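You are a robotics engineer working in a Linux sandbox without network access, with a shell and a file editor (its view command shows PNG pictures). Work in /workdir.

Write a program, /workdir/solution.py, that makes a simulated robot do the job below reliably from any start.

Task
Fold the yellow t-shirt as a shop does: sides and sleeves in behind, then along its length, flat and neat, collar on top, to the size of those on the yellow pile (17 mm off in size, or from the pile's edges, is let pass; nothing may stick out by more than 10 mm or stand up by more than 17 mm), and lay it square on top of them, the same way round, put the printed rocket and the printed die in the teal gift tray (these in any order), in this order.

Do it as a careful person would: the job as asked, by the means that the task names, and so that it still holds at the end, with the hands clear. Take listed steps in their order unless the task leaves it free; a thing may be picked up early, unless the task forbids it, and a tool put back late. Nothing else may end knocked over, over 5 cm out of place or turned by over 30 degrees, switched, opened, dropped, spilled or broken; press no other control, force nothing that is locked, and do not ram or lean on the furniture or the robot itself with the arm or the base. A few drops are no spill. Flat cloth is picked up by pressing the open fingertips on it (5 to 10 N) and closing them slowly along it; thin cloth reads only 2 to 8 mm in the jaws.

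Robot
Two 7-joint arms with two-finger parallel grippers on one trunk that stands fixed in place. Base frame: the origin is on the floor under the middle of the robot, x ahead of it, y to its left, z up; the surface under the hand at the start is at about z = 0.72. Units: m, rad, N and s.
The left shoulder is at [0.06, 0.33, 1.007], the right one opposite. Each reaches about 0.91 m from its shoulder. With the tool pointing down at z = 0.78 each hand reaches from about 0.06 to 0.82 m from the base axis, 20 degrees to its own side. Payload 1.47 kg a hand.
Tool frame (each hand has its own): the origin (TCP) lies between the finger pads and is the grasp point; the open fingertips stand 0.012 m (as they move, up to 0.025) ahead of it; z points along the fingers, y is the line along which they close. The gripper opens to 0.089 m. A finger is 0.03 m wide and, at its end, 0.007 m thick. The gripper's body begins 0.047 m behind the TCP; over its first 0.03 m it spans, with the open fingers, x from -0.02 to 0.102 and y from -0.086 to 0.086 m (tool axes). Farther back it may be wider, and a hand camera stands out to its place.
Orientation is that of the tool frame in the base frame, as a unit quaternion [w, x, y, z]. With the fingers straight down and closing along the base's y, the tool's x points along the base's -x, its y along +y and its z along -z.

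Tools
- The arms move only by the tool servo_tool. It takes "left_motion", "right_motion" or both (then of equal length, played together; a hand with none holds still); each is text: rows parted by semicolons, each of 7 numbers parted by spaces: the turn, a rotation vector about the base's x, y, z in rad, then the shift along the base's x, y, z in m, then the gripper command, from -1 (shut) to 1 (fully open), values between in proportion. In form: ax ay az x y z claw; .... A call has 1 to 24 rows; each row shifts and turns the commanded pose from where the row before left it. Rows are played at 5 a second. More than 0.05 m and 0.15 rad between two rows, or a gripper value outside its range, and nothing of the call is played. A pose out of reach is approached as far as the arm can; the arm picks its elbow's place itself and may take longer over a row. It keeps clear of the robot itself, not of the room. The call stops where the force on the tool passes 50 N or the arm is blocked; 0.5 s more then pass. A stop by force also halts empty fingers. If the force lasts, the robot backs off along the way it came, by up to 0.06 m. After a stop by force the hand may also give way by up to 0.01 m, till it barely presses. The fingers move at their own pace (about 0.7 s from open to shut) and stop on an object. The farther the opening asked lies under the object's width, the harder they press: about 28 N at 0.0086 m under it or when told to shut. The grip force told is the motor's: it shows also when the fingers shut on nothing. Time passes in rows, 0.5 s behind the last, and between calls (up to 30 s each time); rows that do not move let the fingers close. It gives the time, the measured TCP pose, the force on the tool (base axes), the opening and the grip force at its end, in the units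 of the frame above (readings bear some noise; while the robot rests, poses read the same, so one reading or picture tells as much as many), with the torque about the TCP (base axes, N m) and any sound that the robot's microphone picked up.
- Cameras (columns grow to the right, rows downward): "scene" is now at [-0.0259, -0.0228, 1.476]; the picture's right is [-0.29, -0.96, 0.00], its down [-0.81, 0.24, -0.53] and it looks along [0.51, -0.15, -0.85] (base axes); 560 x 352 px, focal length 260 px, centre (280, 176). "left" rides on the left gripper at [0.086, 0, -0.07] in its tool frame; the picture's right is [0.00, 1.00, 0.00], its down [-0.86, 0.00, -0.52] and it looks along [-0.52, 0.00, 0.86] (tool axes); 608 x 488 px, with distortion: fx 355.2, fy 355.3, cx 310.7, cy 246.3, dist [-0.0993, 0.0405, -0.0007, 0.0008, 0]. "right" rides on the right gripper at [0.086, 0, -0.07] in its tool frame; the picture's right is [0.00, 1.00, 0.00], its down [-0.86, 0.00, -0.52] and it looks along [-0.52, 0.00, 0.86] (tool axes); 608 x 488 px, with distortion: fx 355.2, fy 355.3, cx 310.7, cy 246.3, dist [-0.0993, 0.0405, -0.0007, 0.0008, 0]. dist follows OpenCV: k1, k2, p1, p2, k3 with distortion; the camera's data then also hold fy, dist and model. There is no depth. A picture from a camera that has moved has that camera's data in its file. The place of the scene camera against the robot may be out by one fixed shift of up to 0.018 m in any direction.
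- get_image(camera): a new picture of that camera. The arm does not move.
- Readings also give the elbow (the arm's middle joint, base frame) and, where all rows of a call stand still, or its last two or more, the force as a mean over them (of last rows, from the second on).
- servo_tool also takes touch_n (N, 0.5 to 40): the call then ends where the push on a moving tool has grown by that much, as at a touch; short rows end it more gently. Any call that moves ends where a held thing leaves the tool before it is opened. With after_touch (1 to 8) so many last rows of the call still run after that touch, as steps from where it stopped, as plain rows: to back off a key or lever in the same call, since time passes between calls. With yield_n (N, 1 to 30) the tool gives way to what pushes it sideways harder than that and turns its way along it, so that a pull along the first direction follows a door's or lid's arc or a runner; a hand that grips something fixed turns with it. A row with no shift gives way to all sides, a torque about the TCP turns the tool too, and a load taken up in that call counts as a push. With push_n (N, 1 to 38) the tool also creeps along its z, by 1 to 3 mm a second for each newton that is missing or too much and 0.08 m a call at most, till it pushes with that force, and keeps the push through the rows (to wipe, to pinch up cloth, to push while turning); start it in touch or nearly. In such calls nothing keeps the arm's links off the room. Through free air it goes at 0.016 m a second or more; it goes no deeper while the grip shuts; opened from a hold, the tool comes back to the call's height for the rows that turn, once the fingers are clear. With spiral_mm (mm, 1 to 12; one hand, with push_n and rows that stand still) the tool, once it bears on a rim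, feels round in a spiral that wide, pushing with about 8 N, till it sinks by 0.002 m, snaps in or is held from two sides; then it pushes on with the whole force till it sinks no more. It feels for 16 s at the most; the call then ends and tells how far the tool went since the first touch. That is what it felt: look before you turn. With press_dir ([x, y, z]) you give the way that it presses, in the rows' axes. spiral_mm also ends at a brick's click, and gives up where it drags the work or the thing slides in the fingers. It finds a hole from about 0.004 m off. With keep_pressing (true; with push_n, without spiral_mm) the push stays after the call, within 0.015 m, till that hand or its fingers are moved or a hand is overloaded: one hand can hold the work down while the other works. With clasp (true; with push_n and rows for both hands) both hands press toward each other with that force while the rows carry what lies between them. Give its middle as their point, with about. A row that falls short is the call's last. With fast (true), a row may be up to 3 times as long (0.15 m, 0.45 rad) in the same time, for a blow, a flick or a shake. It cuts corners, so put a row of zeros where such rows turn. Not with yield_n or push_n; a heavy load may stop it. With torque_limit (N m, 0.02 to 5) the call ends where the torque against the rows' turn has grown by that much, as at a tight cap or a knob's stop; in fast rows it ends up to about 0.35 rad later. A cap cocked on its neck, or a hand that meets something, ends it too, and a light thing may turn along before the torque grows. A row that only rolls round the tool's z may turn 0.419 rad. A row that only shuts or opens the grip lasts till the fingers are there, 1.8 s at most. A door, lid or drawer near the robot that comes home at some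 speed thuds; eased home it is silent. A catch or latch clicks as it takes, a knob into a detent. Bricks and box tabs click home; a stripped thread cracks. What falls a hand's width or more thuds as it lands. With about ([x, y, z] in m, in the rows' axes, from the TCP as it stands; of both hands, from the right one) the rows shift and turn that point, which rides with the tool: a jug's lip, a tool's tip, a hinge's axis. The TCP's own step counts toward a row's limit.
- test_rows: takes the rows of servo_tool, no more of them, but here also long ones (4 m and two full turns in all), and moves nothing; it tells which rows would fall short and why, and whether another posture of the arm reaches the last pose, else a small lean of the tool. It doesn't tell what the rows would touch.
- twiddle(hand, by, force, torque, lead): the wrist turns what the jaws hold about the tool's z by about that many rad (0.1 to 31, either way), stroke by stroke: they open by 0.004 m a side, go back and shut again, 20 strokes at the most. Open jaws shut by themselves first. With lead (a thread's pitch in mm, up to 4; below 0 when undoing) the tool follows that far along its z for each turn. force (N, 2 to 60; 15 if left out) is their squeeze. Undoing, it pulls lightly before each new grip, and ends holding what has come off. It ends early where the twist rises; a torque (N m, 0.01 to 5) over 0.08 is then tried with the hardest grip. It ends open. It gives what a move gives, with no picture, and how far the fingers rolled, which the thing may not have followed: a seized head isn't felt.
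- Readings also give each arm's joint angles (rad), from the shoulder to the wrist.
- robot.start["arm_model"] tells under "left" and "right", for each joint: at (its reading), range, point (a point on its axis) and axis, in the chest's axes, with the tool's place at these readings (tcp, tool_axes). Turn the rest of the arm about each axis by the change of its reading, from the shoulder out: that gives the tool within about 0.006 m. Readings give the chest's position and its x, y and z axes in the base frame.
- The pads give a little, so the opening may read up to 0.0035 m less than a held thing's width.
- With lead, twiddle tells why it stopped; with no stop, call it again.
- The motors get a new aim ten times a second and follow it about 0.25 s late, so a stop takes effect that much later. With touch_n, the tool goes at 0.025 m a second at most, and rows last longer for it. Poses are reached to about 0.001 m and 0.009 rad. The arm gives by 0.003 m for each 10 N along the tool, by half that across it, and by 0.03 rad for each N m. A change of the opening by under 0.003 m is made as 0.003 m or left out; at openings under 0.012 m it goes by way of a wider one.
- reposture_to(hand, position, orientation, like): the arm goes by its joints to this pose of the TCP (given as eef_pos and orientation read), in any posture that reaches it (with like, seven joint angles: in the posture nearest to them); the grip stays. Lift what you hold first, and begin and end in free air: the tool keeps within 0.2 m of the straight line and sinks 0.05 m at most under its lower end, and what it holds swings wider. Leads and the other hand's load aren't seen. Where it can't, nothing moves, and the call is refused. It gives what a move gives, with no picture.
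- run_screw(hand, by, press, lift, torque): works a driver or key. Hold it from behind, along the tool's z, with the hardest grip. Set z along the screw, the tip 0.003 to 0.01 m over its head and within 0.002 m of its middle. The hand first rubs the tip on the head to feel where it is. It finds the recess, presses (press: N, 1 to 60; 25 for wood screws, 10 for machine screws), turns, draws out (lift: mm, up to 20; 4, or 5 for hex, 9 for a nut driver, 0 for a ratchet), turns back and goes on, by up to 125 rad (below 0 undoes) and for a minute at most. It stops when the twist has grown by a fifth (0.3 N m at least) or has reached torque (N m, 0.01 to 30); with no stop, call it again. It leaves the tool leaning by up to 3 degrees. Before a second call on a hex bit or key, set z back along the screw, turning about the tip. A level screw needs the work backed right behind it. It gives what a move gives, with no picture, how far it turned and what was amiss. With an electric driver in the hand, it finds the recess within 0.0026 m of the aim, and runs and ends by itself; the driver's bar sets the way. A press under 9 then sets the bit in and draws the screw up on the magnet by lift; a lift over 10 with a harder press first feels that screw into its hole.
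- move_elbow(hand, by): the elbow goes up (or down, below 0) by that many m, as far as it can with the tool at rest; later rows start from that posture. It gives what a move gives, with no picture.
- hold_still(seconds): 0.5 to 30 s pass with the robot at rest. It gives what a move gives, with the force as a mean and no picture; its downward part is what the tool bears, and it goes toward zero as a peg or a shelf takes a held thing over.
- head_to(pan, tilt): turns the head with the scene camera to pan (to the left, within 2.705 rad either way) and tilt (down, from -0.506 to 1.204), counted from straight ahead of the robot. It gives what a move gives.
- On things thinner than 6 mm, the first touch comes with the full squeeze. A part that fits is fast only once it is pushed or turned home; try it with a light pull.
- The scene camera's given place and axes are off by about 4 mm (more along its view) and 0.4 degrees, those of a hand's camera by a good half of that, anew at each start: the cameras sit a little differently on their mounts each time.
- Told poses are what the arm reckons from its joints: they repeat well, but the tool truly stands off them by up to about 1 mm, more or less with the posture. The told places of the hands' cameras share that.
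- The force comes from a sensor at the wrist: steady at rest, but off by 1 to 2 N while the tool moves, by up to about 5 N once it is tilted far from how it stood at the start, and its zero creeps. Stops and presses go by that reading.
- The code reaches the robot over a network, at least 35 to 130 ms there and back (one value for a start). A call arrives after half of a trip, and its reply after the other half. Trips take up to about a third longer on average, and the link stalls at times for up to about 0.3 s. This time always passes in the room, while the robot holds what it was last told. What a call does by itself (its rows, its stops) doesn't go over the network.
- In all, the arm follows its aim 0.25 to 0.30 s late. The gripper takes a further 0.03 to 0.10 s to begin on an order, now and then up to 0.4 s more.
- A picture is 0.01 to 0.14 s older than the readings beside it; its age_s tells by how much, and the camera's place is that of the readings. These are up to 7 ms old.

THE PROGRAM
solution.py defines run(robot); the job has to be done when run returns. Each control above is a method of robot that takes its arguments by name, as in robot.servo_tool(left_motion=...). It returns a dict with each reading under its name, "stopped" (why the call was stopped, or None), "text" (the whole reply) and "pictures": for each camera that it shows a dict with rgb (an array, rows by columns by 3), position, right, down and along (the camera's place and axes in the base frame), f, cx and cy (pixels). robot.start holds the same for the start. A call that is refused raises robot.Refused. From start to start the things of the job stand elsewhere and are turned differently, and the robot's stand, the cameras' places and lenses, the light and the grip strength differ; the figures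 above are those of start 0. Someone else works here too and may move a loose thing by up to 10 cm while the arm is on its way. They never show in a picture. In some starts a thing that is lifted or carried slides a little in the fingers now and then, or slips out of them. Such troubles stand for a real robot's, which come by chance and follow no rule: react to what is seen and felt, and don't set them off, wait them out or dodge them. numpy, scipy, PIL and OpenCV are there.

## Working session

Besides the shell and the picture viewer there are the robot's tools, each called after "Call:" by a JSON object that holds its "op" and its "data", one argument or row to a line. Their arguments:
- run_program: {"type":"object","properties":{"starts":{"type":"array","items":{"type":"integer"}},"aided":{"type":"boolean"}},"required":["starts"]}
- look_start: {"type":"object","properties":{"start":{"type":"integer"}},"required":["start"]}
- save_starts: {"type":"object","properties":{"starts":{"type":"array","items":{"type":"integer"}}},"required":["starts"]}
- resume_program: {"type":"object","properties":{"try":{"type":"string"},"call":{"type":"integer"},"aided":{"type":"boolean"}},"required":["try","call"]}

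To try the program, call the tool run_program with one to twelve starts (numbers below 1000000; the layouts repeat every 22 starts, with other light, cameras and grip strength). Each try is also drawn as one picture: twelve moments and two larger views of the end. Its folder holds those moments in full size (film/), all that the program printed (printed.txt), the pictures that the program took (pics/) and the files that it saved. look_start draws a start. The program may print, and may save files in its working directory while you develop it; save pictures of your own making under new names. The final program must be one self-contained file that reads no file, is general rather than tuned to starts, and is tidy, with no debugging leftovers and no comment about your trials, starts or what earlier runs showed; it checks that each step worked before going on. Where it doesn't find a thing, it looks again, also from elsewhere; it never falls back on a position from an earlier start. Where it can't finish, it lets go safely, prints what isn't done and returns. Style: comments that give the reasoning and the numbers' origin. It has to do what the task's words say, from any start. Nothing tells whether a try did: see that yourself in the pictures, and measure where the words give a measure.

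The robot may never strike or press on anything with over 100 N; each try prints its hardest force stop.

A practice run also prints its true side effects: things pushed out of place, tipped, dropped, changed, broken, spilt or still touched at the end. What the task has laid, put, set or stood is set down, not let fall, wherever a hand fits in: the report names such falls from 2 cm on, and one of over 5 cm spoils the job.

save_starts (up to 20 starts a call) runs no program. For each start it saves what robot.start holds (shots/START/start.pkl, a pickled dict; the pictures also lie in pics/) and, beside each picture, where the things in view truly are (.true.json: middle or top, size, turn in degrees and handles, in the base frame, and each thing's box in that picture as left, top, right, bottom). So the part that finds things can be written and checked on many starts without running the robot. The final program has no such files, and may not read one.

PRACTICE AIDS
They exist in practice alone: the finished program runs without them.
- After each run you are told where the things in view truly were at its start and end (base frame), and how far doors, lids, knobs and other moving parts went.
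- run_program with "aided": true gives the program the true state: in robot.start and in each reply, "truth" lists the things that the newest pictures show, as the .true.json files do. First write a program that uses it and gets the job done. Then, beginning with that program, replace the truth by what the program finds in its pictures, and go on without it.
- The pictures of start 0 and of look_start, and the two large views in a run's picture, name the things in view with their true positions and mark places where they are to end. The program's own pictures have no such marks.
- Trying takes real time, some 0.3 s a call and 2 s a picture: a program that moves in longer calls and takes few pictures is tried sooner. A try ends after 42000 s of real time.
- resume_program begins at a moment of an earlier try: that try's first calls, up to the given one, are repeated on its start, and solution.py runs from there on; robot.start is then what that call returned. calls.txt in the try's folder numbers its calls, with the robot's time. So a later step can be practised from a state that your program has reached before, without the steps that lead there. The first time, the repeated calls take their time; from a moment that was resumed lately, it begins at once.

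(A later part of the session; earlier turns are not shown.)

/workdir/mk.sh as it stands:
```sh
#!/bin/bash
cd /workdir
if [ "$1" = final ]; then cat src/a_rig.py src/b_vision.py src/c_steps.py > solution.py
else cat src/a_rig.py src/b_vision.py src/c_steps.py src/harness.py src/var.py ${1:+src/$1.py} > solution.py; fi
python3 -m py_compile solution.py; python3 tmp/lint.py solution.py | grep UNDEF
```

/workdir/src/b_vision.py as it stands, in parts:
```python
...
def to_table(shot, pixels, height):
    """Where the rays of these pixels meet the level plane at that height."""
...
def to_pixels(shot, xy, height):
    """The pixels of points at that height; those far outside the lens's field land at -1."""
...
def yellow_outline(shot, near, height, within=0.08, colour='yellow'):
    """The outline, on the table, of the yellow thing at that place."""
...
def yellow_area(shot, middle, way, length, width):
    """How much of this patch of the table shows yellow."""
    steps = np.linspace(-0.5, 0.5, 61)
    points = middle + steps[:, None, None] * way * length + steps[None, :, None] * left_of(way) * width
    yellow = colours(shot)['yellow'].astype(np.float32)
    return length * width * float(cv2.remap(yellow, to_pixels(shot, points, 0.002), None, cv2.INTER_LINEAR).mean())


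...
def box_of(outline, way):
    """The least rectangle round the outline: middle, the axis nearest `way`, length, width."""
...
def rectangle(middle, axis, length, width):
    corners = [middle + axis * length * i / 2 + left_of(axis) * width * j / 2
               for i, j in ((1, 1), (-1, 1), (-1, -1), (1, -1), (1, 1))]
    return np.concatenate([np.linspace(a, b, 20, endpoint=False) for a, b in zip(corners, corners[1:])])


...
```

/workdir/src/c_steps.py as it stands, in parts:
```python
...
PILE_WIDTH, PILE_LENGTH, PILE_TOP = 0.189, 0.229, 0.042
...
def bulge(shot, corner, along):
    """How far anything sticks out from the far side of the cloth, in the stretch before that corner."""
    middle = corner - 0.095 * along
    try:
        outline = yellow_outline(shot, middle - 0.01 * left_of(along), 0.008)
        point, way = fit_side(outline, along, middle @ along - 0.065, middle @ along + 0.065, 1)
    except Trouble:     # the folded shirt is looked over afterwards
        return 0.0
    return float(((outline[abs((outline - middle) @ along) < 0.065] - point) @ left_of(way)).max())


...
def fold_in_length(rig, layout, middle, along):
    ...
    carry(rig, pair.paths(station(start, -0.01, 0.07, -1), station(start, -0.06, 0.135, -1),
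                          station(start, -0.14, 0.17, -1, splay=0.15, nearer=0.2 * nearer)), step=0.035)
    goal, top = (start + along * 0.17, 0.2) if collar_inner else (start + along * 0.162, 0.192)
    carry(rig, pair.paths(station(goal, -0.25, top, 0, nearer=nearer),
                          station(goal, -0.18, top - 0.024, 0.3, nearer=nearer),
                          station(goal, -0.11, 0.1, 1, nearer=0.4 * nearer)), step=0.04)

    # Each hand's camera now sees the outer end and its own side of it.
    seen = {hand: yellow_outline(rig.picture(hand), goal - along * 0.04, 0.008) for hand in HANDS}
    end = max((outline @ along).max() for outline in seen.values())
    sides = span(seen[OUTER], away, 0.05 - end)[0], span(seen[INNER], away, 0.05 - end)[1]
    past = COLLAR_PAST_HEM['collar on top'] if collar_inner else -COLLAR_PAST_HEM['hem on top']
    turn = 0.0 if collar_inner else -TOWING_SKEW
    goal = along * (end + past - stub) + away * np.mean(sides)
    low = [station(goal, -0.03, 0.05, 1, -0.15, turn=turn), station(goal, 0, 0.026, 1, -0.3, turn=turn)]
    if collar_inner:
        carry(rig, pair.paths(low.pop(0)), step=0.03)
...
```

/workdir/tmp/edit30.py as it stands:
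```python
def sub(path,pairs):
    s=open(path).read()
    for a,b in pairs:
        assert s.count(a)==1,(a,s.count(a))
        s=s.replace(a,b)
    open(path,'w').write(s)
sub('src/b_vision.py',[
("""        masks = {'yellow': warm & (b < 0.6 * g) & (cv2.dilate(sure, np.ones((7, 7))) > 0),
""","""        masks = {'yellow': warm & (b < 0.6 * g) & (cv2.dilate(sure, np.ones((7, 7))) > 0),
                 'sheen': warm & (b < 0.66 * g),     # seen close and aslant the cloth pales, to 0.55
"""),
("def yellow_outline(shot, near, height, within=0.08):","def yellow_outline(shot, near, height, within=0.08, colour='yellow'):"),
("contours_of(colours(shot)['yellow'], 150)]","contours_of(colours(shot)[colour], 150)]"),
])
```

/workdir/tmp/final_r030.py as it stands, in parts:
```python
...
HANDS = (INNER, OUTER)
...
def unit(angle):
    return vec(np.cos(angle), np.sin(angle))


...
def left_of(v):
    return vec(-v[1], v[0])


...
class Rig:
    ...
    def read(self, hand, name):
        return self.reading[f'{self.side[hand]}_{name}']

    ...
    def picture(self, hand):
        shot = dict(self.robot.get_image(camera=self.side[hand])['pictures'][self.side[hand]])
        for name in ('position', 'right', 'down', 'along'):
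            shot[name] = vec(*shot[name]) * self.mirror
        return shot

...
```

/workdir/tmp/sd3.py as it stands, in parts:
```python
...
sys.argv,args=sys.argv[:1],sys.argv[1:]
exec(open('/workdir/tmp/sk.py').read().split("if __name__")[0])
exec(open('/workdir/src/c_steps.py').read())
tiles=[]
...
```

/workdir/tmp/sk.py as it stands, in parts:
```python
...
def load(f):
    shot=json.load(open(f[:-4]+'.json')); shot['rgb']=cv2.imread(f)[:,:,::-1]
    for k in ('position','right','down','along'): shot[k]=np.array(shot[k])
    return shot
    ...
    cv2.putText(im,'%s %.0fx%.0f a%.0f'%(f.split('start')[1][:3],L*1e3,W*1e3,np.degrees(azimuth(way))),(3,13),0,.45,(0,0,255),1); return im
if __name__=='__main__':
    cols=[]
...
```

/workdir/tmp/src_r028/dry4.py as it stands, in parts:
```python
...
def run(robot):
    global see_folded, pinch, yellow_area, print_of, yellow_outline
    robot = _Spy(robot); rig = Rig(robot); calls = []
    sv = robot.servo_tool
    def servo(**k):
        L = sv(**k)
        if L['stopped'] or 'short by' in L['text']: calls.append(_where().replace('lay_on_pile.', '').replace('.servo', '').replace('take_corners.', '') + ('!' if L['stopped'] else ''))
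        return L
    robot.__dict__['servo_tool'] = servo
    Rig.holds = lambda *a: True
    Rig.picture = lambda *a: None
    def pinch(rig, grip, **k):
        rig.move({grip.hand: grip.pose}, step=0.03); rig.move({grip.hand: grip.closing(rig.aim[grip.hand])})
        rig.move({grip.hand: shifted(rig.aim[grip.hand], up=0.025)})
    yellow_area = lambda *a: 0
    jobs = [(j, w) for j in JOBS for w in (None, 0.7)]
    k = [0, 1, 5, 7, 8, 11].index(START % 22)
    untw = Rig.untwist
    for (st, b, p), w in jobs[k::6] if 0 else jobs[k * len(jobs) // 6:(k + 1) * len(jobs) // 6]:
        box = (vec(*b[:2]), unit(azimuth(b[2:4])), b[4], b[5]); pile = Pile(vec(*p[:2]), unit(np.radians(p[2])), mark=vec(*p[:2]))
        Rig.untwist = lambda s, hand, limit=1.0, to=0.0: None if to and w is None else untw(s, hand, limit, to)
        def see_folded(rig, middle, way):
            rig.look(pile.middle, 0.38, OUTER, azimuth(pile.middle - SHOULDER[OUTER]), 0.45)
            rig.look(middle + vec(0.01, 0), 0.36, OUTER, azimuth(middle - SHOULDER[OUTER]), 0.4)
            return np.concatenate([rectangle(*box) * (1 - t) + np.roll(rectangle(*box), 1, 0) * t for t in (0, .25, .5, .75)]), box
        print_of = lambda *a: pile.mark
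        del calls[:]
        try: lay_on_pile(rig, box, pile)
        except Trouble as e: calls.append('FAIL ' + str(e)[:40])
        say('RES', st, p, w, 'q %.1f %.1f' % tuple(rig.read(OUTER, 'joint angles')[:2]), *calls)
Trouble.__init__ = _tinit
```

View /workdir/tmp/c.png

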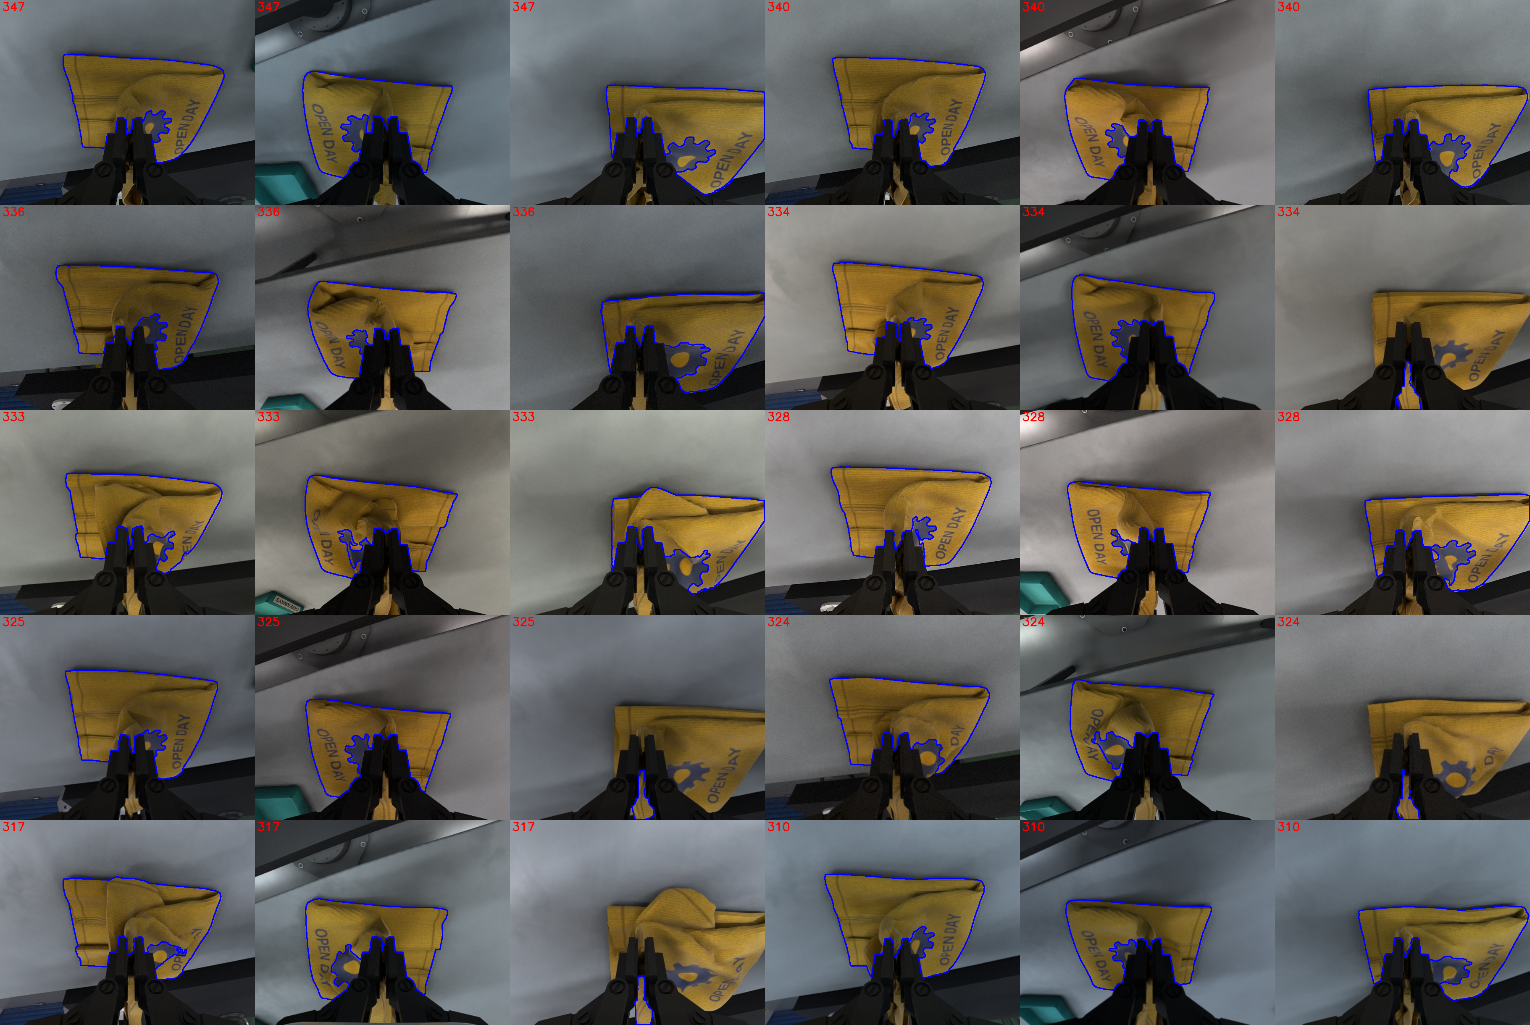

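```bash
cd /workdir; cat > tmp/edit31.py <<'E'
exec(open('tmp/edit30.py').read().split("sub('src")[0])
sub('src/c_steps.py',[
("yellow_outline(rig.picture(hand), goal - along * 0.04, 0.008) for hand in HANDS}","yellow_outline(rig.picture(hand), goal - along * 0.04, 0.008, colour='sheen') for hand in HANDS}"),
("yellow_outline(shot, middle - 0.01 * left_of(along), 0.008)","yellow_outline(shot, middle - 0.01 * left_of(along), 0.008, colour='sheen')"),
])
E
python3 tmp/edit31.py; sed -n 283,312p src/c_steps.py; ls runs/030_start345/pics/*.png | xargs -n1 basename | tr '\n' ' '; grep -E "^ *(7[4-9]|8[0-9]|9[0-2]) " runs/030_start345/calls.txt | cut -c1-200
P=runs/030_start345/pics; python3 tmp/cat.py tmp/c.png 4 0.72 $(ls $P/*.png | awk -F/ '{n=substr($NF,1,3)+0; if(n>=54&&n<=163)print}' | grep -v -E "/(11[0-9]|12[0-9])_" | head -12)
```

```text
    """Pinches the spread shirt at both points. If the far one is out of reach, or the arms would
    meet there, the inner hand first draws the shirt nearer by its own."""
    def grip(hand, point):
        return Grip(hand, point - 0.02 * shirt.inward, -shirt.inward, 0.04, azimuth(shirt.axis))

    near = grip(INNER, points[INNER])
    rig.travel({OUTER: shifted(rig.parked(OUTER), (0, -0.1))})
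    hover(rig, near)
    if not lies_there(rig.picture(INNER), 'yellow', shirt.outline, 0.004, points[INNER]):
        put_down(rig)
        raise Missed('the shirt does not lie where it was seen')
    pinch(rig, near)
    draw = vec(0, 0)
    while strain(OUTER, points[OUTER] + draw) > 0.01 and (points[INNER] + draw)[0] > 0.30:
        draw -= 0.005 * shirt.axis
    # The wrist leans to its own side, out from under the other forearm.
    lean = vec(0, -np.clip((-0.04 - points[INNER][1]) * 4, 0, 0.6))
    carry(rig, {INNER: [shifted(rig.aim[INNER], draw, height=0.02, lean=lean)]}, step=0.025)

    # The far end follows only part of the way, so it is looked for anew.
    rig.travel({OUTER: camera_pose(OUTER, points[OUTER] + draw - vec(0.02, 0), 0.34, 0, 0.5)})
    outline = yellow_outline(rig.picture(OUTER), shirt.centre + draw, 0.004)
    patch = shirt.outline[np.linalg.norm(shirt.outline - points[OUTER], axis=1) < 0.11]
    shift, gap = shift_onto(patch, outline, draw)
    if gap > 0.012:
        put_down(rig)
        raise Missed('the shirt does not lie flat where it is to be pinched')
    far = grip(OUTER, points[OUTER] + shift)
    hover(rig, far)
    pinch(rig, far)
000_left.png 000_right.png 000_scene.png 004_left.png 005_right.png 007_left.png 008_right.png 014_left.png 022_right.png 040_right.png 056_right.png 079_left.png 080_right.png 086_right.png 090_right.png 105_right.png 108_right.png 117_right.png 119_right.png 153_right.png 155_right.png 162_right.png 184_right.png 207_right.png 215_right.png 224_right.png 232_right.png 239_right.png 247_right.png 249_left.png 252_left.png 254_left.png 257_left.png 261_left.png 263_left.png 265_left.png 267_left.png 270_left.png 276_left.png 284_left.png 286_left.png 288_left.png 291_left.png 298_left.png 305_left.png 307_left.png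 309_left.png 74 135.8 s servo_tool
75 137.7 s servo_tool
76 138.7 s servo_tool
77 144.1 s servo_tool
78 145.1 s servo_tool
79 146.7 s servo_tool
80 148.0 s servo_tool
81 151.8 s servo_tool
82 151.8 s get_image
83 154.9 s servo_tool
84 155.0 s get_image
85 160.1 s servo_tool
86 161.3 s servo_tool
87 164.2 s servo_tool
88 168.6 s servo_tool
89 170.0 s servo_tool
90 174.2 s servo_tool
91 174.3 s get_image
92 177.4 s servo_tool
```

View /workdir/tmp/c.png

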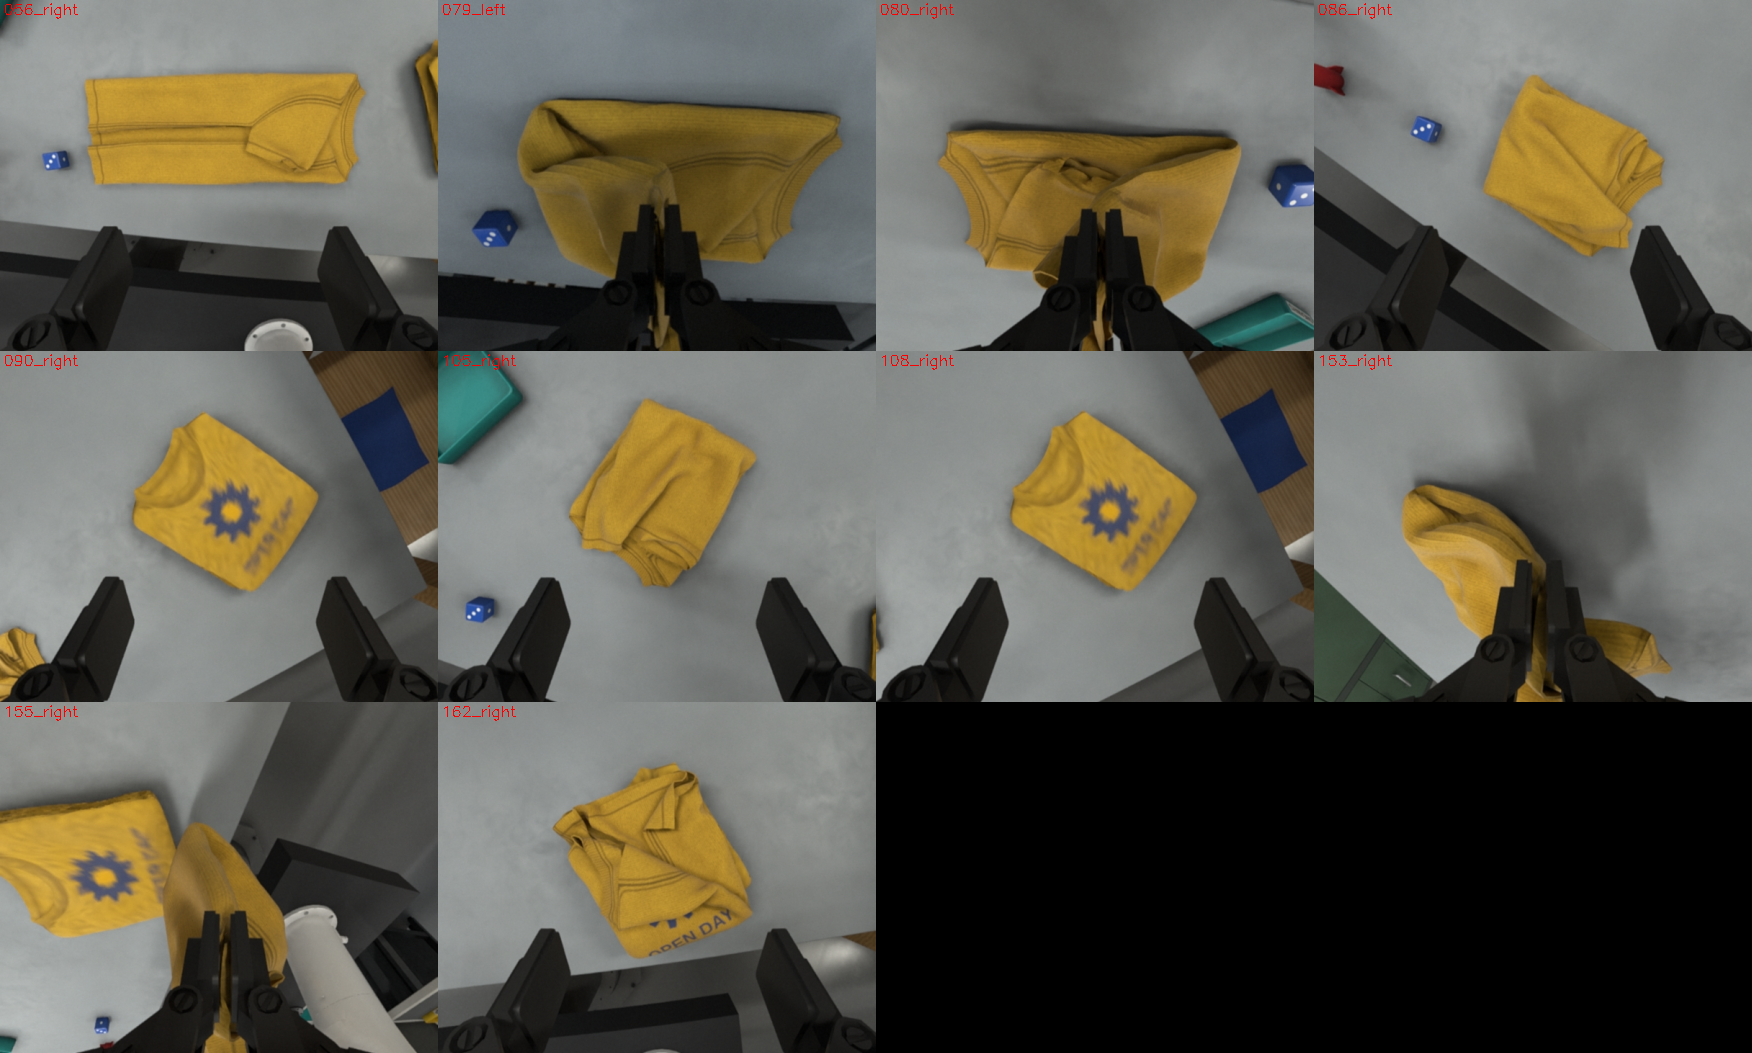

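```bash
cd /workdir; cat > tmp/ya.py <<'E'
import sys, glob
sys.argv,args=sys.argv[:1],sys.argv[1:]
exec(open('/workdir/tmp/sk.py').read().split("if __name__")[0])
exec(open('/workdir/src/c_steps.py').read())
load0=load; tiles=[]
for d in sorted(glob.glob('runs/0[23][0689]_start*'))[::-1]:
    S=int(d.split('start')[1])
    if S<264: continue
    N=S%22 in (2,3,4,6,9,10,16,17,20)
    P=sorted(glob.glob(d+'/pics/*.png'))
    side='left' if 'left' in [f for f in P if int(f.split('/')[-1][:3])>20][0] else 'right'
    def load(f):
        s=load0(f)
        for k in ('position','right','down','along'): s[k]=s[k]*(1,-1 if side=='left' else 1,1)
        return s
    for k,f in enumerate(P):
        if side not in f or int(f.split('/')[-1][:3])<95: continue
        j=json.load(open(f[:-4]+'.json'))
        if not .84<j['position'][2]<.90: continue
        s=load(f); s0=load(P[k-1])
        try: o=yellow_outline(s0,to_table(s0,[[310,170]],0)[0],.009,.2)
        except Trouble: continue
        c=box_of(o,unit(0))[0]
        best=None
        ahead=box_of(o,s['right'][:2])[1]
        # the open end is the one the camera stands over, after drawing 25 mm toward the fold
        if (s['position'][:2]-c)@ahead>0: ahead=-ahead
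        left=left_of(ahead); tip=(o@ahead).min(); under=ahead*(tip+.0225)+left*(c@left)
        a=yellow_area(s,under,ahead,.045,PILE_WIDTH); s['colours']['yellow']=s['colours']['sheen']; b=yellow_area(s,under,ahead,.045,PILE_WIDTH)
        print(S,'N' if N else 'F',f[-13:-4],'%.1f %.1f'%(a*1e4,b*1e4),end=' | ')
        if b>.5e-4:
            im=s['rgb'][:,:,::-1].copy(); cv2.polylines(im,[to_pixels(s,rectangle(under,ahead,.045,PILE_WIDTH),.002).astype(np.int32)],True,(255,0,0),2)
            cv2.putText(im,'%d %.1f %.1f'%(S,a*1e4,b*1e4),(5,25),0,.9,(0,0,255),2); tiles.append(cv2.resize(im,None,fx=.5,fy=.5))
while len(tiles)%6: tiles.append(tiles[0]*0)
cv2.imwrite('tmp/c.png',np.vstack([np.hstack(tiles[i:i+6]) for i in range(0,min(24,len(tiles)),6)]))
E
python3 tmp/ya.py; grep -n "def let_go" -A22 src/c_steps.py; grep -n "def onto_pile" -A60 src/c_steps.py
```

```text
351 F 148_right 0.0 0.0 | 348 F 151_right 1.6 1.7 | 347 N /146_left 0.0 0.0 | 345 F 153_right 5.7 6.0 | 344 F 146_right 0.0 0.0 | 343 F 142_right 0.0 0.0 | 340 N /152_left 0.0 0.0 | 338 F 146_right 0.0 0.0 | 337 F 170_right 0.0 0.0 | 336 N /155_left 0.0 0.0 | 334 N /144_left 0.0 0.0 | 333 N /156_left 0.0 0.0 | 328 N /147_left 0.0 0.0 | 327 F 142_right 0.0 0.0 | 325 N /161_left 0.0 0.0 | 324 N /147_left 0.0 0.0 | 320 F 142_right 0.0 0.0 | 319 F 141_right 0.2 0.3 | 317 N /155_left 0.0 0.0 | 315 F 165_right 0.0 0.0 | 313 F 135_right 0.0 0.0 | 310 N /146_left 0.0 0.0 | 309 F 146_right 0.0 0.0 | 308 F 142_right 0.0 0.0 | 306 N /146_left 0.0 0.0 | 305 F 151_right 0.0 0.0 | 303 N /154_left 0.0 0.0 | 302 N /147_left 0.0 0.0 | 297 F 142_right 0.0 0.0 | 296 N /151_left 0.0 0.0 | 295 N /151_left 0.0 0.0 | 293 F 153_right 0.2 1.5 | 290 N /144_left 0.0 0.0 | 289 N /147_left 0.0 0.0 | 288 N /146_left 0.0 0.0 | 286 F 144_right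 0.0 0.0 | 284 N /157_left 0.0 0.0 | 283 F 142_right 0.0 0.0 | 282 F 141_right 0.0 0.0 | 281 N /141_left 0.0 0.0 | 279 F 135_right 0.0 0.0 | 277 F 143_right 0.5 0.6 | 273 N /151_left 0.0 0.0 | 272 F 141_right 4.6 8.8 | 272 F 182_right 3.1 7.8 | 272 F 208_right 0.1 0.9 | 270 N /143_left 0.0 0.0 | 268 N /151_left 0.0 0.0 | 266 N /140_left 0.0 0.0 | 264 F 141_right 0.0 0.0 | 238:def let_go(rig, ways, stroke=0.035, lift=0.02, gap=0.025, rise=True):
239-    """Opens to `gap` and draws off low, so that the finger behind strokes the pinched edge down."""
240-    paths = {}
241-    for hand, way in ways.items():
242-        # However wide the jaws open, that finger goes back no farther, and no higher, than at 25 mm.
243-        q, more = rig.aim[hand], (gap - 0.025) / 2
244-        opened = shifted(q, way * more, up=0.003 + more * (q[4:6] @ way) - drawn_back(gap), gap=gap)
245-        path = [q + (opened - q) * part for part in (1 / 3, 2 / 3, 1)]
246-        paths[hand] = [within_reach(hand, q) for q in path + [shifted(opened, way * stroke, up=lift - 0.003)]]
247-    with suppress(OutOfReach):      # the cloth is free, even if the stroke ends short
248-        rig.move(paths, step=0.022)
249-    if rise:
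250-        rig.rise(*ways)
251-
252-
253-def carry(rig, paths, aside=None, **options):
254-    """Moves the hands with their cloth. Given `aside`, the inner hand gains reach by leaning that way only."""
255-    rig.move({hand: [within_reach(hand, q, aside if hand == INNER else None) for q in path]
256-              for hand, path in paths.items()}, **options)
257-    if not all(rig.holds(hand) for hand in paths):
258-        raise Trouble('the cloth slipped from the fingers')
259-
260-
834:def onto_pile(rig, layout, middle, along):
835-    """Brings shirt and pile together where both hands reach them, then puts the pile back."""
836-    outline, box = see_folded(rig, middle, -along)
837-    home = see_pile(rig, layout.pile.mean(0))
838-    path, station = plan_swing(box, home, layout.obstacles(), layout.edge)
839-    outline, box = see_folded(rig, *attempt(swing_round, rig, outline, box, path))
840-    things = layout.small_things()
841-    # The pile's middle stays well on the table.
842-    bounds = vec(layout.edge + 0.07, min(home.middle[1], -0.6) - 0.01)
843-    pile = home
844-
845-    def fetch_and_lay():
846-        nonlocal pile
847-        pile = see_pile(rig, pile.middle, pile.collar)
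848-        pile = slide_pile(rig, pile, station, np.concatenate([outline, things]), bounds, 0.017)
849-        # Pushing may have shifted the shirts on each other; the print tells where the top one is.
850-        to_middle = home.middle - home.mark
851-        top = Pile(pile.mark + norm(to_middle) * unit(azimuth(to_middle) + azimuth(pile.collar) - azimuth(home.collar)),
852-                   pile.collar, mark=pile.mark)
853-        lay_on_pile(rig, box, top)
854-        tidy(rig, top)
855-
856-    try:
857-        attempt(fetch_and_lay)
858-    except Trouble:
859-        put_down(rig)
860-        slide_pile(rig, see_pile(rig, pile.middle, pile.collar), home, things, bounds, 0.015)
861-        raise
862-    laid = see_pile(rig, pile.middle, pile.collar, LAID_TOP)
863-    back = slide_pile(rig, laid, home, things, bounds, 0.007, LAID_TOP)
864-    if max(laid.length - PILE_LENGTH, laid.width - PILE_WIDTH, norm(laid.mark - pile.mark)) > 0.03:
865-        raise Trouble('the shirt does not lie square on the pile')
866-    if norm(back.middle - home.middle) > 0.05:
867-        raise Trouble('the pile is not back in its place')
868-
869-
870-# ------------------------------------------------------------------------- the rocket and the die
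871-
872-TRAY_FLOOR, TRAY_RIM = 0.004, 0.03
873-
874-
875-def thickest_part(outline):
876-    """The middle of the greatest circle inside the outline: the rocket's body, without its fins."""
877-    corner = outline.min(0) - 0.002
878-    mask = cv2.fillPoly(np.zeros((300, 300), np.uint8), [((outline - corner) / 0.0005).astype(np.int32)], 1)
879-    depth = cv2.distanceTransform(mask, cv2.DIST_L2, 5)
880-    rows, columns = np.nonzero(depth > 0.85 * depth.max())
881-    return corner + 0.0005 * vec(columns.mean(), rows.mean())
882-
883-
884-def plan_grip(name, outline, others):
885-    """The open hand's pose round the thing, and how wide that is between the fingers. The hand opens
886-    wide and takes it by the middle, unless something else leaves no room for that."""
887-    middle, axis, length, width = box_of(outline, unit(0))
888-    # The die measures 0.028. The rocket is 0.062 long, and its body is 0.024 thick.
889-    if name == 'die':
890-        height, holds = 0.008, [(middle, azimuth(axis) + i * PI / 2, 0.028) for i in range(4)]
891-    elif max(length, width) > 0.052:        # it lies on its side: take it across, else by nose and tail
892-        heading, body = azimuth(axis if length > width else left_of(axis)), thickest_part(outline)
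893-        height, holds = 0.005, [(middle, heading + i * PI / 2, 0.062) if i % 2 else (body, heading + i * PI / 2, 0.024)
894-                                for i in range(4)]
```

View /workdir/tmp/c.png

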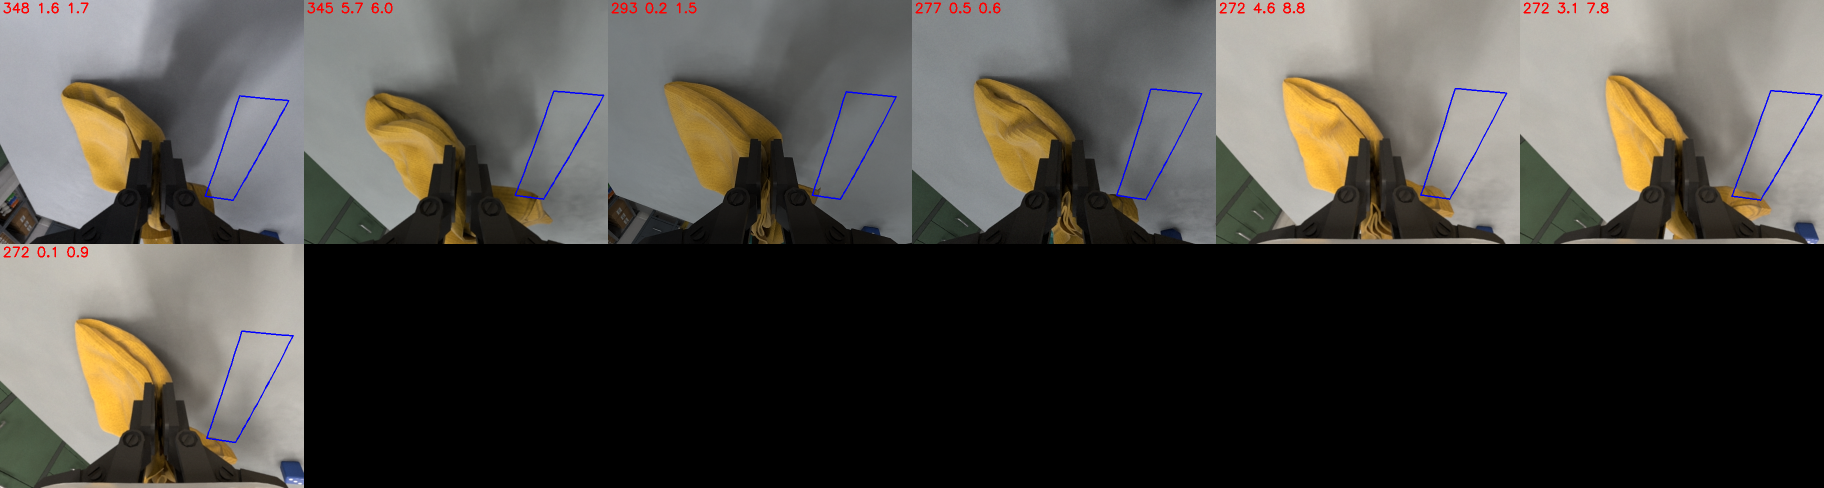

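```bash
cd /workdir; ./mk.sh; timeout 200 python3 tmp/mock.py runs/028_start288 2>&1 | tail -4; timeout 200 python3 tmp/mock.py runs/028_start286 2>&1 | tail -4; ./mk.sh final; awk 'length>120' solution.py; python3 -m py_compile solution.py && echo ok; diff tmp/final_r030.py solution.py; cp solution.py tmp/final_r031.py
```

```text
calls 175 time 287
  ( Missed the pile does not stand where it was seen ['lay_on_pile', 'give_back'] )
  ( Missed the pile does not stand where it was seen ['lay_on_pile', 'give_back'] )
Not done: laying it on the pile, putting the rocket and the die in the tray (the pile does not stand where it was seen).
calls 159 time 291
ok
345a346
>                  'sheen': warm & (b < 0.66 * g),     # seen close and aslant the cloth pales, to 0.55
377c378
< def yellow_outline(shot, near, height, within=0.08):
---
> def yellow_outline(shot, near, height, within=0.08, colour='yellow'):
379c380
<     outlines = [to_table(shot, contour, height) for contour in contours_of(colours(shot)['yellow'], 150)]
---
>     outlines = [to_table(shot, contour, height) for contour in contours_of(colours(shot)[colour], 150)]
902c903
<         outline = yellow_outline(shot, middle - 0.01 * left_of(along), 0.008)
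---
>         outline = yellow_outline(shot, middle - 0.01 * left_of(along), 0.008, colour='sheen')
1000c1001
<     seen = {hand: yellow_outline(rig.picture(hand), goal - along * 0.04, 0.008) for hand in HANDS}
---
>     seen = {hand: yellow_outline(rig.picture(hand), goal - along * 0.04, 0.008, colour='sheen') for hand in HANDS}
```

```bash
cd /workdir; cp tmp/final_r030.py solution.py; echo old; for r in 028_start286 030_start351 030_start343; do timeout 200 python3 tmp/mock.py runs/$r 2>&1 | tail -2; done; cp tmp/final_r031.py solution.py; echo new; for r in 028_start286 030_start351 030_start343; do timeout 200 python3 tmp/mock.py runs/$r 2>&1 | tail -2; done; cmp solution.py tmp/final_r031.py
```

```text
old
Not done: laying it on the pile, putting the rocket and the die in the tray (the pile does not stand where it was seen).
calls 159 time 291
Not done: folding the shirt, laying it on the pile, putting the rocket and the die in the tray (list index out of range).
calls 2 time 6
Not done: folding the shirt, laying it on the pile, putting the rocket and the die in the tray (list index out of range).
calls 2 time 6
new
Not done: laying it on the pile, putting the rocket and the die in the tray (the pile does not stand where it was seen).
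calls 159 time 291
Not done: folding the shirt, laying it on the pile, putting the rocket and the die in the tray (list index out of range).
calls 2 time 6
Not done: folding the shirt, laying it on the pile, putting the rocket and the die in the tray (list index out of range).
calls 2 time 6
```

Call:
{"op": "run_program", "data": {
  "starts": [352,354,357,359,361,364,367,369,370,372]
}}

```text
start 352: the program ran to its end; ended at 432 s after 234 calls; force stops 0; side effects: none; picture: runs/031_start352/film.png
truly, at the start (base frame, m): yellow t-shirt middle [0.594, -0.193, 0.722], its own corners (two of the hem, then the upper outer ends) [[0.35, -0.046, 0.722], [0.377, -0.377, 0.722], [0.728, -0.436, 0.723], [0.689, 0.067, 0.723]], the middle of its top edge [0.796, -0.177, 0.722], 100% lying open; printed rocket middle [0.399, 0.188, 0.751], turned -85.0 degrees; teal gift tray top [0.536, 0.112, 0.724], turned -99.0 degrees; printed die middle [0.361, 0.057, 0.734], turned -140.0 degrees; teal gift tray middle [0.536, 0.112, 0.735], turned -99.0 degrees
truly, at the end (base frame, m): yellow t-shirt middle [0.489, -0.617, 0.772], its own corners (two of the hem, then the upper outer ends) [[0.583, -0.584, 0.775], [0.577, -0.638, 0.77], [0.535, -0.563, 0.775], [0.519, -0.675, 0.775]], the middle of its top edge [0.599, -0.606, 0.763], 27% lying open; printed rocket middle [0.574, 0.104, 0.755], turned -71.0 degrees; teal gift tray top [0.536, 0.112, 0.724], turned -99.0 degrees; printed die middle [0.502, 0.12, 0.738], turned -99.0 degrees; teal gift tray middle [0.536, 0.112, 0.735], turned -99.0 degrees; folded yellow t-shirt middle [0.499, -0.622, 0.751], turned -88.0 degrees; folded yellow t-shirt middle [0.507, -0.623, 0.73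], turned -90.0 degrees

start 354: the program ran to its end; ended at 448 s after 243 calls; force stops 0; side effects: none; picture: runs/031_start354/film.png
truly, at the start (base frame, m): yellow t-shirt middle [0.59, 0.104, 0.722], its own corners (two of the hem, then the upper outer ends) [[0.821, -0.063, 0.722], [0.822, 0.27, 0.722], [0.476, 0.356, 0.723], [0.475, -0.148, 0.723]], the middle of its top edge [0.387, 0.104, 0.722], 100% lying open; printed rocket middle [0.675, -0.381, 0.751], turned -133.0 degrees; teal gift tray top [0.494, -0.249, 0.724], turned 72.0 degrees; printed die middle [0.7, -0.171, 0.734], turned 22.0 degrees; teal gift tray middle [0.494, -0.249, 0.735], turned 72.0 degrees
truly, at the end (base frame, m): yellow t-shirt middle [0.717, 0.482, 0.772], its own corners (two of the hem, then the upper outer ends) [[0.659, 0.409, 0.769], [0.631, 0.453, 0.771], [0.649, 0.521, 0.77], [0.656, 0.504, 0.781]], the middle of its top edge [0.615, 0.428, 0.763], 28% lying open; printed rocket middle [0.455, -0.24, 0.755], turned -151.0 degrees; teal gift tray top [0.494, -0.249, 0.724], turned 72.0 degrees; printed die middle [0.528, -0.261, 0.738], turned -18.0 degrees; teal gift tray middle [0.494, -0.249, 0.735], turned 72.0 degrees; folded yellow t-shirt middle [0.708, 0.473, 0.751], turned 120.0 degrees; folded yellow t-shirt middle [0.705, 0.475, 0.73], turned 119.0 degrees

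start 357: the program ran to its end; ended at 413 s after 245 calls; force stops 0; side effects: none; picture: runs/031_start357/film.png
truly, at the start (base frame, m): yellow t-shirt middle [0.537, -0.181, 0.722], its own corners (two of the hem, then the upper outer ends) [[0.291, -0.037, 0.722], [0.322, -0.369, 0.722], [0.675, -0.422, 0.723], [0.627, 0.081, 0.723]], the middle of its top edge [0.739, -0.162, 0.722], 100% lying open; printed rocket middle [0.473, 0.209, 0.751], turned -41.0 degrees; teal gift tray top [0.662, 0.137, 0.724], turned -101.0 degrees; printed die middle [0.307, 0.114, 0.734], turned 125.0 degrees; teal gift tray middle [0.662, 0.137, 0.735], turned -101.0 degrees
truly, at the end (base frame, m): yellow t-shirt middle [0.423, -0.583, 0.772], its own corners (two of the hem, then the upper outer ends) [[0.527, -0.574, 0.772], [0.523, -0.624, 0.771], [0.455, -0.538, 0.771], [0.452, -0.637, 0.775]], the middle of its top edge [0.528, -0.595, 0.769], 27% lying open; printed rocket middle [0.702, 0.126, 0.755], turned -49.0 degrees; teal gift tray top [0.662, 0.137, 0.724], turned -101.0 degrees; printed die middle [0.626, 0.143, 0.738], turned 170.0 degrees; teal gift tray middle [0.662, 0.137, 0.735], turned -101.0 degrees; folded yellow t-shirt middle [0.425, -0.584, 0.751], turned -100.0 degrees; folded yellow t-shirt middle [0.433, -0.592, 0.73], turned -101.0 degrees

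start 359: the program ran to its end; ended at 417 s after 237 calls; force stops 0; side effects: none; picture: runs/031_start359/film.png
truly, at the start (base frame, m): yellow t-shirt middle [0.626, -0.239, 0.722], its own corners (two of the hem, then the upper outer ends) [[0.401, -0.064, 0.722], [0.389, -0.397, 0.722], [0.731, -0.495, 0.723], [0.75, 0.009, 0.723]], the middle of its top edge [0.829, -0.247, 0.722], 100% lying open; printed rocket middle [0.43, 0.232, 0.751], turned -167.0 degrees; teal gift tray top [0.566, 0.166, 0.724], turned -90.0 degrees; printed die middle [0.397, 0.003, 0.734], turned 22.0 degrees; teal gift tray middle [0.566, 0.166, 0.735], turned -90.0 degrees
truly, at the end (base frame, m): yellow t-shirt middle [0.641, -0.652, 0.772], its own corners (two of the hem, then the upper outer ends) [[0.749, -0.655, 0.768], [0.721, -0.703, 0.772], [0.699, -0.623, 0.77], [0.635, -0.721, 0.775]], the middle of its top edge [0.748, -0.673, 0.763], 27% lying open; printed rocket middle [0.598, 0.165, 0.755], turned -168.0 degrees; teal gift tray top [0.566, 0.166, 0.724], turned -90.0 degrees; printed die middle [0.529, 0.166, 0.738], turned 91.0 degrees; teal gift tray middle [0.566, 0.166, 0.735], turned -90.0 degrees; folded yellow t-shirt middle [0.651, -0.654, 0.751], turned -109.0 degrees; folded yellow t-shirt middle [0.656, -0.657, 0.73], turned -110.0 degrees

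start 361: the program ran to its end; ended at 432 s after 244 calls; force stops 0; side effects: none; picture: runs/031_start361/film.png
truly, at the start (base frame, m): yellow t-shirt middle [0.574, 0.241, 0.722], its own corners (two of the hem, then the upper outer ends) [[0.795, 0.062, 0.722], [0.815, 0.394, 0.722], [0.474, 0.5, 0.723], [0.445, -0.004, 0.723]], the middle of its top edge [0.371, 0.253, 0.722], 100% lying open; printed rocket middle [0.618, 0.003, 0.751], turned -72.0 degrees; teal gift tray top [0.504, -0.152, 0.724], turned 108.0 degrees; printed die middle [0.676, -0.121, 0.734], turned -53.0 degrees; teal gift tray middle [0.504, -0.152, 0.735], turned 108.0 degrees
truly, at the end (base frame, m): yellow t-shirt middle [0.675, 0.675, 0.772], its own corners (two of the hem, then the upper outer ends) [[0.59, 0.678, 0.768], [0.612, 0.728, 0.77], [0.625, 0.643, 0.771], [0.647, 0.725, 0.776]], the middle of its top edge [0.559, 0.713, 0.763], 30% lying open; printed rocket middle [0.471, -0.168, 0.755], turned -83.0 degrees; teal gift tray top [0.504, -0.152, 0.724], turned 108.0 degrees; printed die middle [0.538, -0.141, 0.738], turned -71.0 degrees; teal gift tray middle [0.504, -0.152, 0.735], turned 108.0 degrees

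start 364: the program ran to its end; ended at 386 s after 218 calls; force stops 0; side effects: none; picture: runs/031_start364/film.png
truly, at the start (base frame, m): yellow t-shirt middle [0.56, -0.203, 0.722], its own corners (two of the hem, then the upper outer ends) [[0.328, -0.038, 0.722], [0.33, -0.37, 0.722], [0.676, -0.454, 0.723], [0.673, 0.05, 0.723]], the middle of its top edge [0.763, -0.202, 0.722], 100% lying open; printed rocket middle [0.335, 0.222, 0.751], turned -73.0 degrees; teal gift tray top [0.562, 0.192, 0.724], turned -11.0 degrees; printed die middle [0.322, 0.041, 0.734], turned -133.0 degrees; teal gift tray middle [0.562, 0.192, 0.735], turned -11.0 degrees
truly, at the end (base frame, m): yellow t-shirt middle [0.456, -0.624, 0.772], its own corners (two of the hem, then the upper outer ends) [[0.557, -0.616, 0.768], [0.545, -0.666, 0.771], [0.498, -0.58, 0.77], [0.478, -0.683, 0.775]], the middle of its top edge [0.565, -0.647, 0.768], 27% lying open; printed rocket middle [0.566, 0.228, 0.755], turned -145.0 degrees; teal gift tray top [0.562, 0.192, 0.724], turned -11.0 degrees; printed die middle [0.556, 0.159, 0.738], turned 169.0 degrees; teal gift tray middle [0.562, 0.192, 0.735], turned -11.0 degrees; folded yellow t-shirt middle [0.459, -0.625, 0.751], turned -99.0 degrees; folded yellow t-shirt middle [0.464, -0.633, 0.73], turned -99.0 degrees

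start 367: the program ran to its end; ended at 373 s after 207 calls; force stops 0; side effects: none; picture: runs/031_start367/film.png
truly, at the start (base frame, m): yellow t-shirt middle [0.561, -0.203, 0.722], its own corners (two of the hem, then the upper outer ends) [[0.328, -0.038, 0.722], [0.331, -0.371, 0.722], [0.678, -0.454, 0.723], [0.674, 0.05, 0.723]], the middle of its top edge [0.764, -0.201, 0.722], 100% lying open; printed rocket middle [0.349, 0.229, 0.751], turned -115.0 degrees; teal gift tray top [0.654, 0.193, 0.724], turned -121.0 degrees; printed die middle [0.375, 0.08, 0.734], turned 12.0 degrees; teal gift tray middle [0.654, 0.193, 0.735], turned -121.0 degrees
truly, at the end (base frame, m): yellow t-shirt middle [0.522, -0.601, 0.772], its own corners (two of the hem, then the upper outer ends) [[0.604, -0.539, 0.776], [0.617, -0.582, 0.775], [0.53, -0.537, 0.773], [0.573, -0.637, 0.776]], the middle of its top edge [0.619, -0.557, 0.78], 27% lying open; printed rocket middle [0.683, 0.171, 0.755], turned -117.0 degrees; teal gift tray top [0.654, 0.193, 0.724], turned -121.0 degrees; printed die middle [0.625, 0.213, 0.738], turned 58.0 degrees; teal gift tray middle [0.654, 0.193, 0.735], turned -121.0 degrees; folded yellow t-shirt middle [0.531, -0.599, 0.751], turned -65.0 degrees; folded yellow t-shirt middle [0.54, -0.599, 0.73], turned -66.0 degrees

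start 369: the program ran to its end; ended at 434 s after 234 calls; force stops 0; side effects: none; picture: runs/031_start369/film.png
truly, at the start (base frame, m): yellow t-shirt middle [0.628, 0.297, 0.722], its own corners (two of the hem, then the upper outer ends) [[0.869, 0.145, 0.722], [0.849, 0.478, 0.722], [0.498, 0.542, 0.723], [0.529, 0.039, 0.723]], the middle of its top edge [0.425, 0.285, 0.722], 100% lying open; printed rocket middle [0.67, -0.055, 0.751], turned -35.0 degrees; teal gift tray top [0.445, -0.041, 0.724], turned 78.0 degrees; printed die middle [0.714, 0.015, 0.734], turned 31.0 degrees; teal gift tray middle [0.445, -0.041, 0.735], turned 78.0 degrees
truly, at the end (base frame, m): yellow t-shirt middle [0.579, 0.693, 0.773], its own corners (two of the hem, then the upper outer ends) [[0.496, 0.654, 0.768], [0.496, 0.707, 0.772], [0.54, 0.72, 0.772], [0.533, 0.742, 0.781]], the middle of its top edge [0.464, 0.683, 0.763], 29% lying open; printed rocket middle [0.41, -0.036, 0.755], turned -76.0 degrees; teal gift tray top [0.445, -0.041, 0.724], turned 78.0 degrees; printed die middle [0.479, -0.047, 0.738], turned -12.0 degrees; teal gift tray middle [0.445, -0.041, 0.735], turned 78.0 degrees; folded yellow t-shirt middle [0.567, 0.689, 0.751], turned 96.0 degrees; folded yellow t-shirt middle [0.559, 0.687, 0.73], turned 94.0 degrees

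start 370: the program ran to its end; ended at 395 s after 224 calls; force stops 0; side effects: none; picture: runs/031_start370/film.png
truly, at the start (base frame, m): yellow t-shirt middle [0.496, -0.15, 0.722], its own corners (two of the hem, then the upper outer ends) [[0.265, 0.017, 0.722], [0.265, -0.316, 0.722], [0.611, -0.402, 0.723], [0.611, 0.103, 0.723]], the middle of its top edge [0.699, -0.15, 0.722], 100% lying open; printed rocket middle [0.262, 0.197, 0.751], turned 175.0 degrees; teal gift tray top [0.453, 0.156, 0.724], turned -103.0 degrees; printed die middle [0.341, 0.052, 0.734], turned -80.0 degrees; teal gift tray middle [0.453, 0.156, 0.735], turned -103.0 degrees; folded yellow t-shirt middle [0.472, -0.544, 0.751], turned -87.0 degrees; folded yellow t-shirt middle [0.482, -0.538, 0.73], turned -90.0 degrees
truly, at the end (base frame, m): yellow t-shirt middle [0.465, -0.546, 0.773], its own corners (two of the hem, then the upper outer ends) [[0.562, -0.507, 0.769], [0.563, -0.557, 0.773], [0.496, -0.491, 0.771], [0.502, -0.597, 0.776]], the middle of its top edge [0.57, -0.548, 0.777], 25% lying open; printed rocket middle [0.484, 0.146, 0.755], turned -168.0 degrees; teal gift tray top [0.453, 0.156, 0.724], turned -103.0 degrees; printed die middle [0.418, 0.164, 0.738], turned -14.0 degrees; teal gift tray middle [0.453, 0.156, 0.735], turned -103.0 degrees; folded yellow t-shirt middle [0.47, -0.549, 0.751], turned -86.0 degrees; folded yellow t-shirt middle [0.479, -0.547, 0.73], turned -87.0 degrees

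start 372: the program ran to its end; ended at 422 s after 241 calls; force stops 0; side effects: none; picture: runs/031_start372/film.png
truly, at the start (base frame, m): yellow t-shirt middle [0.628, 0.146, 0.722], its own corners (two of the hem, then the upper outer ends) [[0.853, -0.028, 0.722], [0.865, 0.304, 0.722], [0.522, 0.402, 0.723], [0.504, -0.102, 0.723]], the middle of its top edge [0.425, 0.153, 0.722], 100% lying open; printed rocket middle [0.699, -0.322, 0.751], turned -139.0 degrees; teal gift tray top [0.502, -0.225, 0.724], turned 81.0 degrees; printed die middle [0.756, -0.187, 0.734], turned -45.0 degrees; teal gift tray middle [0.502, -0.225, 0.735], turned 81.0 degrees
truly, at the end (base frame, m): yellow t-shirt middle [0.663, 0.597, 0.772], its own corners (two of the hem, then the upper outer ends) [[0.579, 0.545, 0.767], [0.569, 0.597, 0.772], [0.624, 0.649, 0.77], [0.661, 0.627, 0.785]], the middle of its top edge [0.546, 0.587, 0.763], 29% lying open; printed rocket middle [0.463, -0.22, 0.755], turned -147.0 degrees; teal gift tray top [0.502, -0.225, 0.724], turned 81.0 degrees; printed die middle [0.537, -0.23, 0.738], turned -100.0 degrees; teal gift tray middle [0.502, -0.225, 0.735], turned 81.0 degrees; folded yellow t-shirt middle [0.65, 0.593, 0.751], turned 100.0 degrees; folded yellow t-shirt middle [0.645, 0.586, 0.73], turned 100.0 degrees
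```

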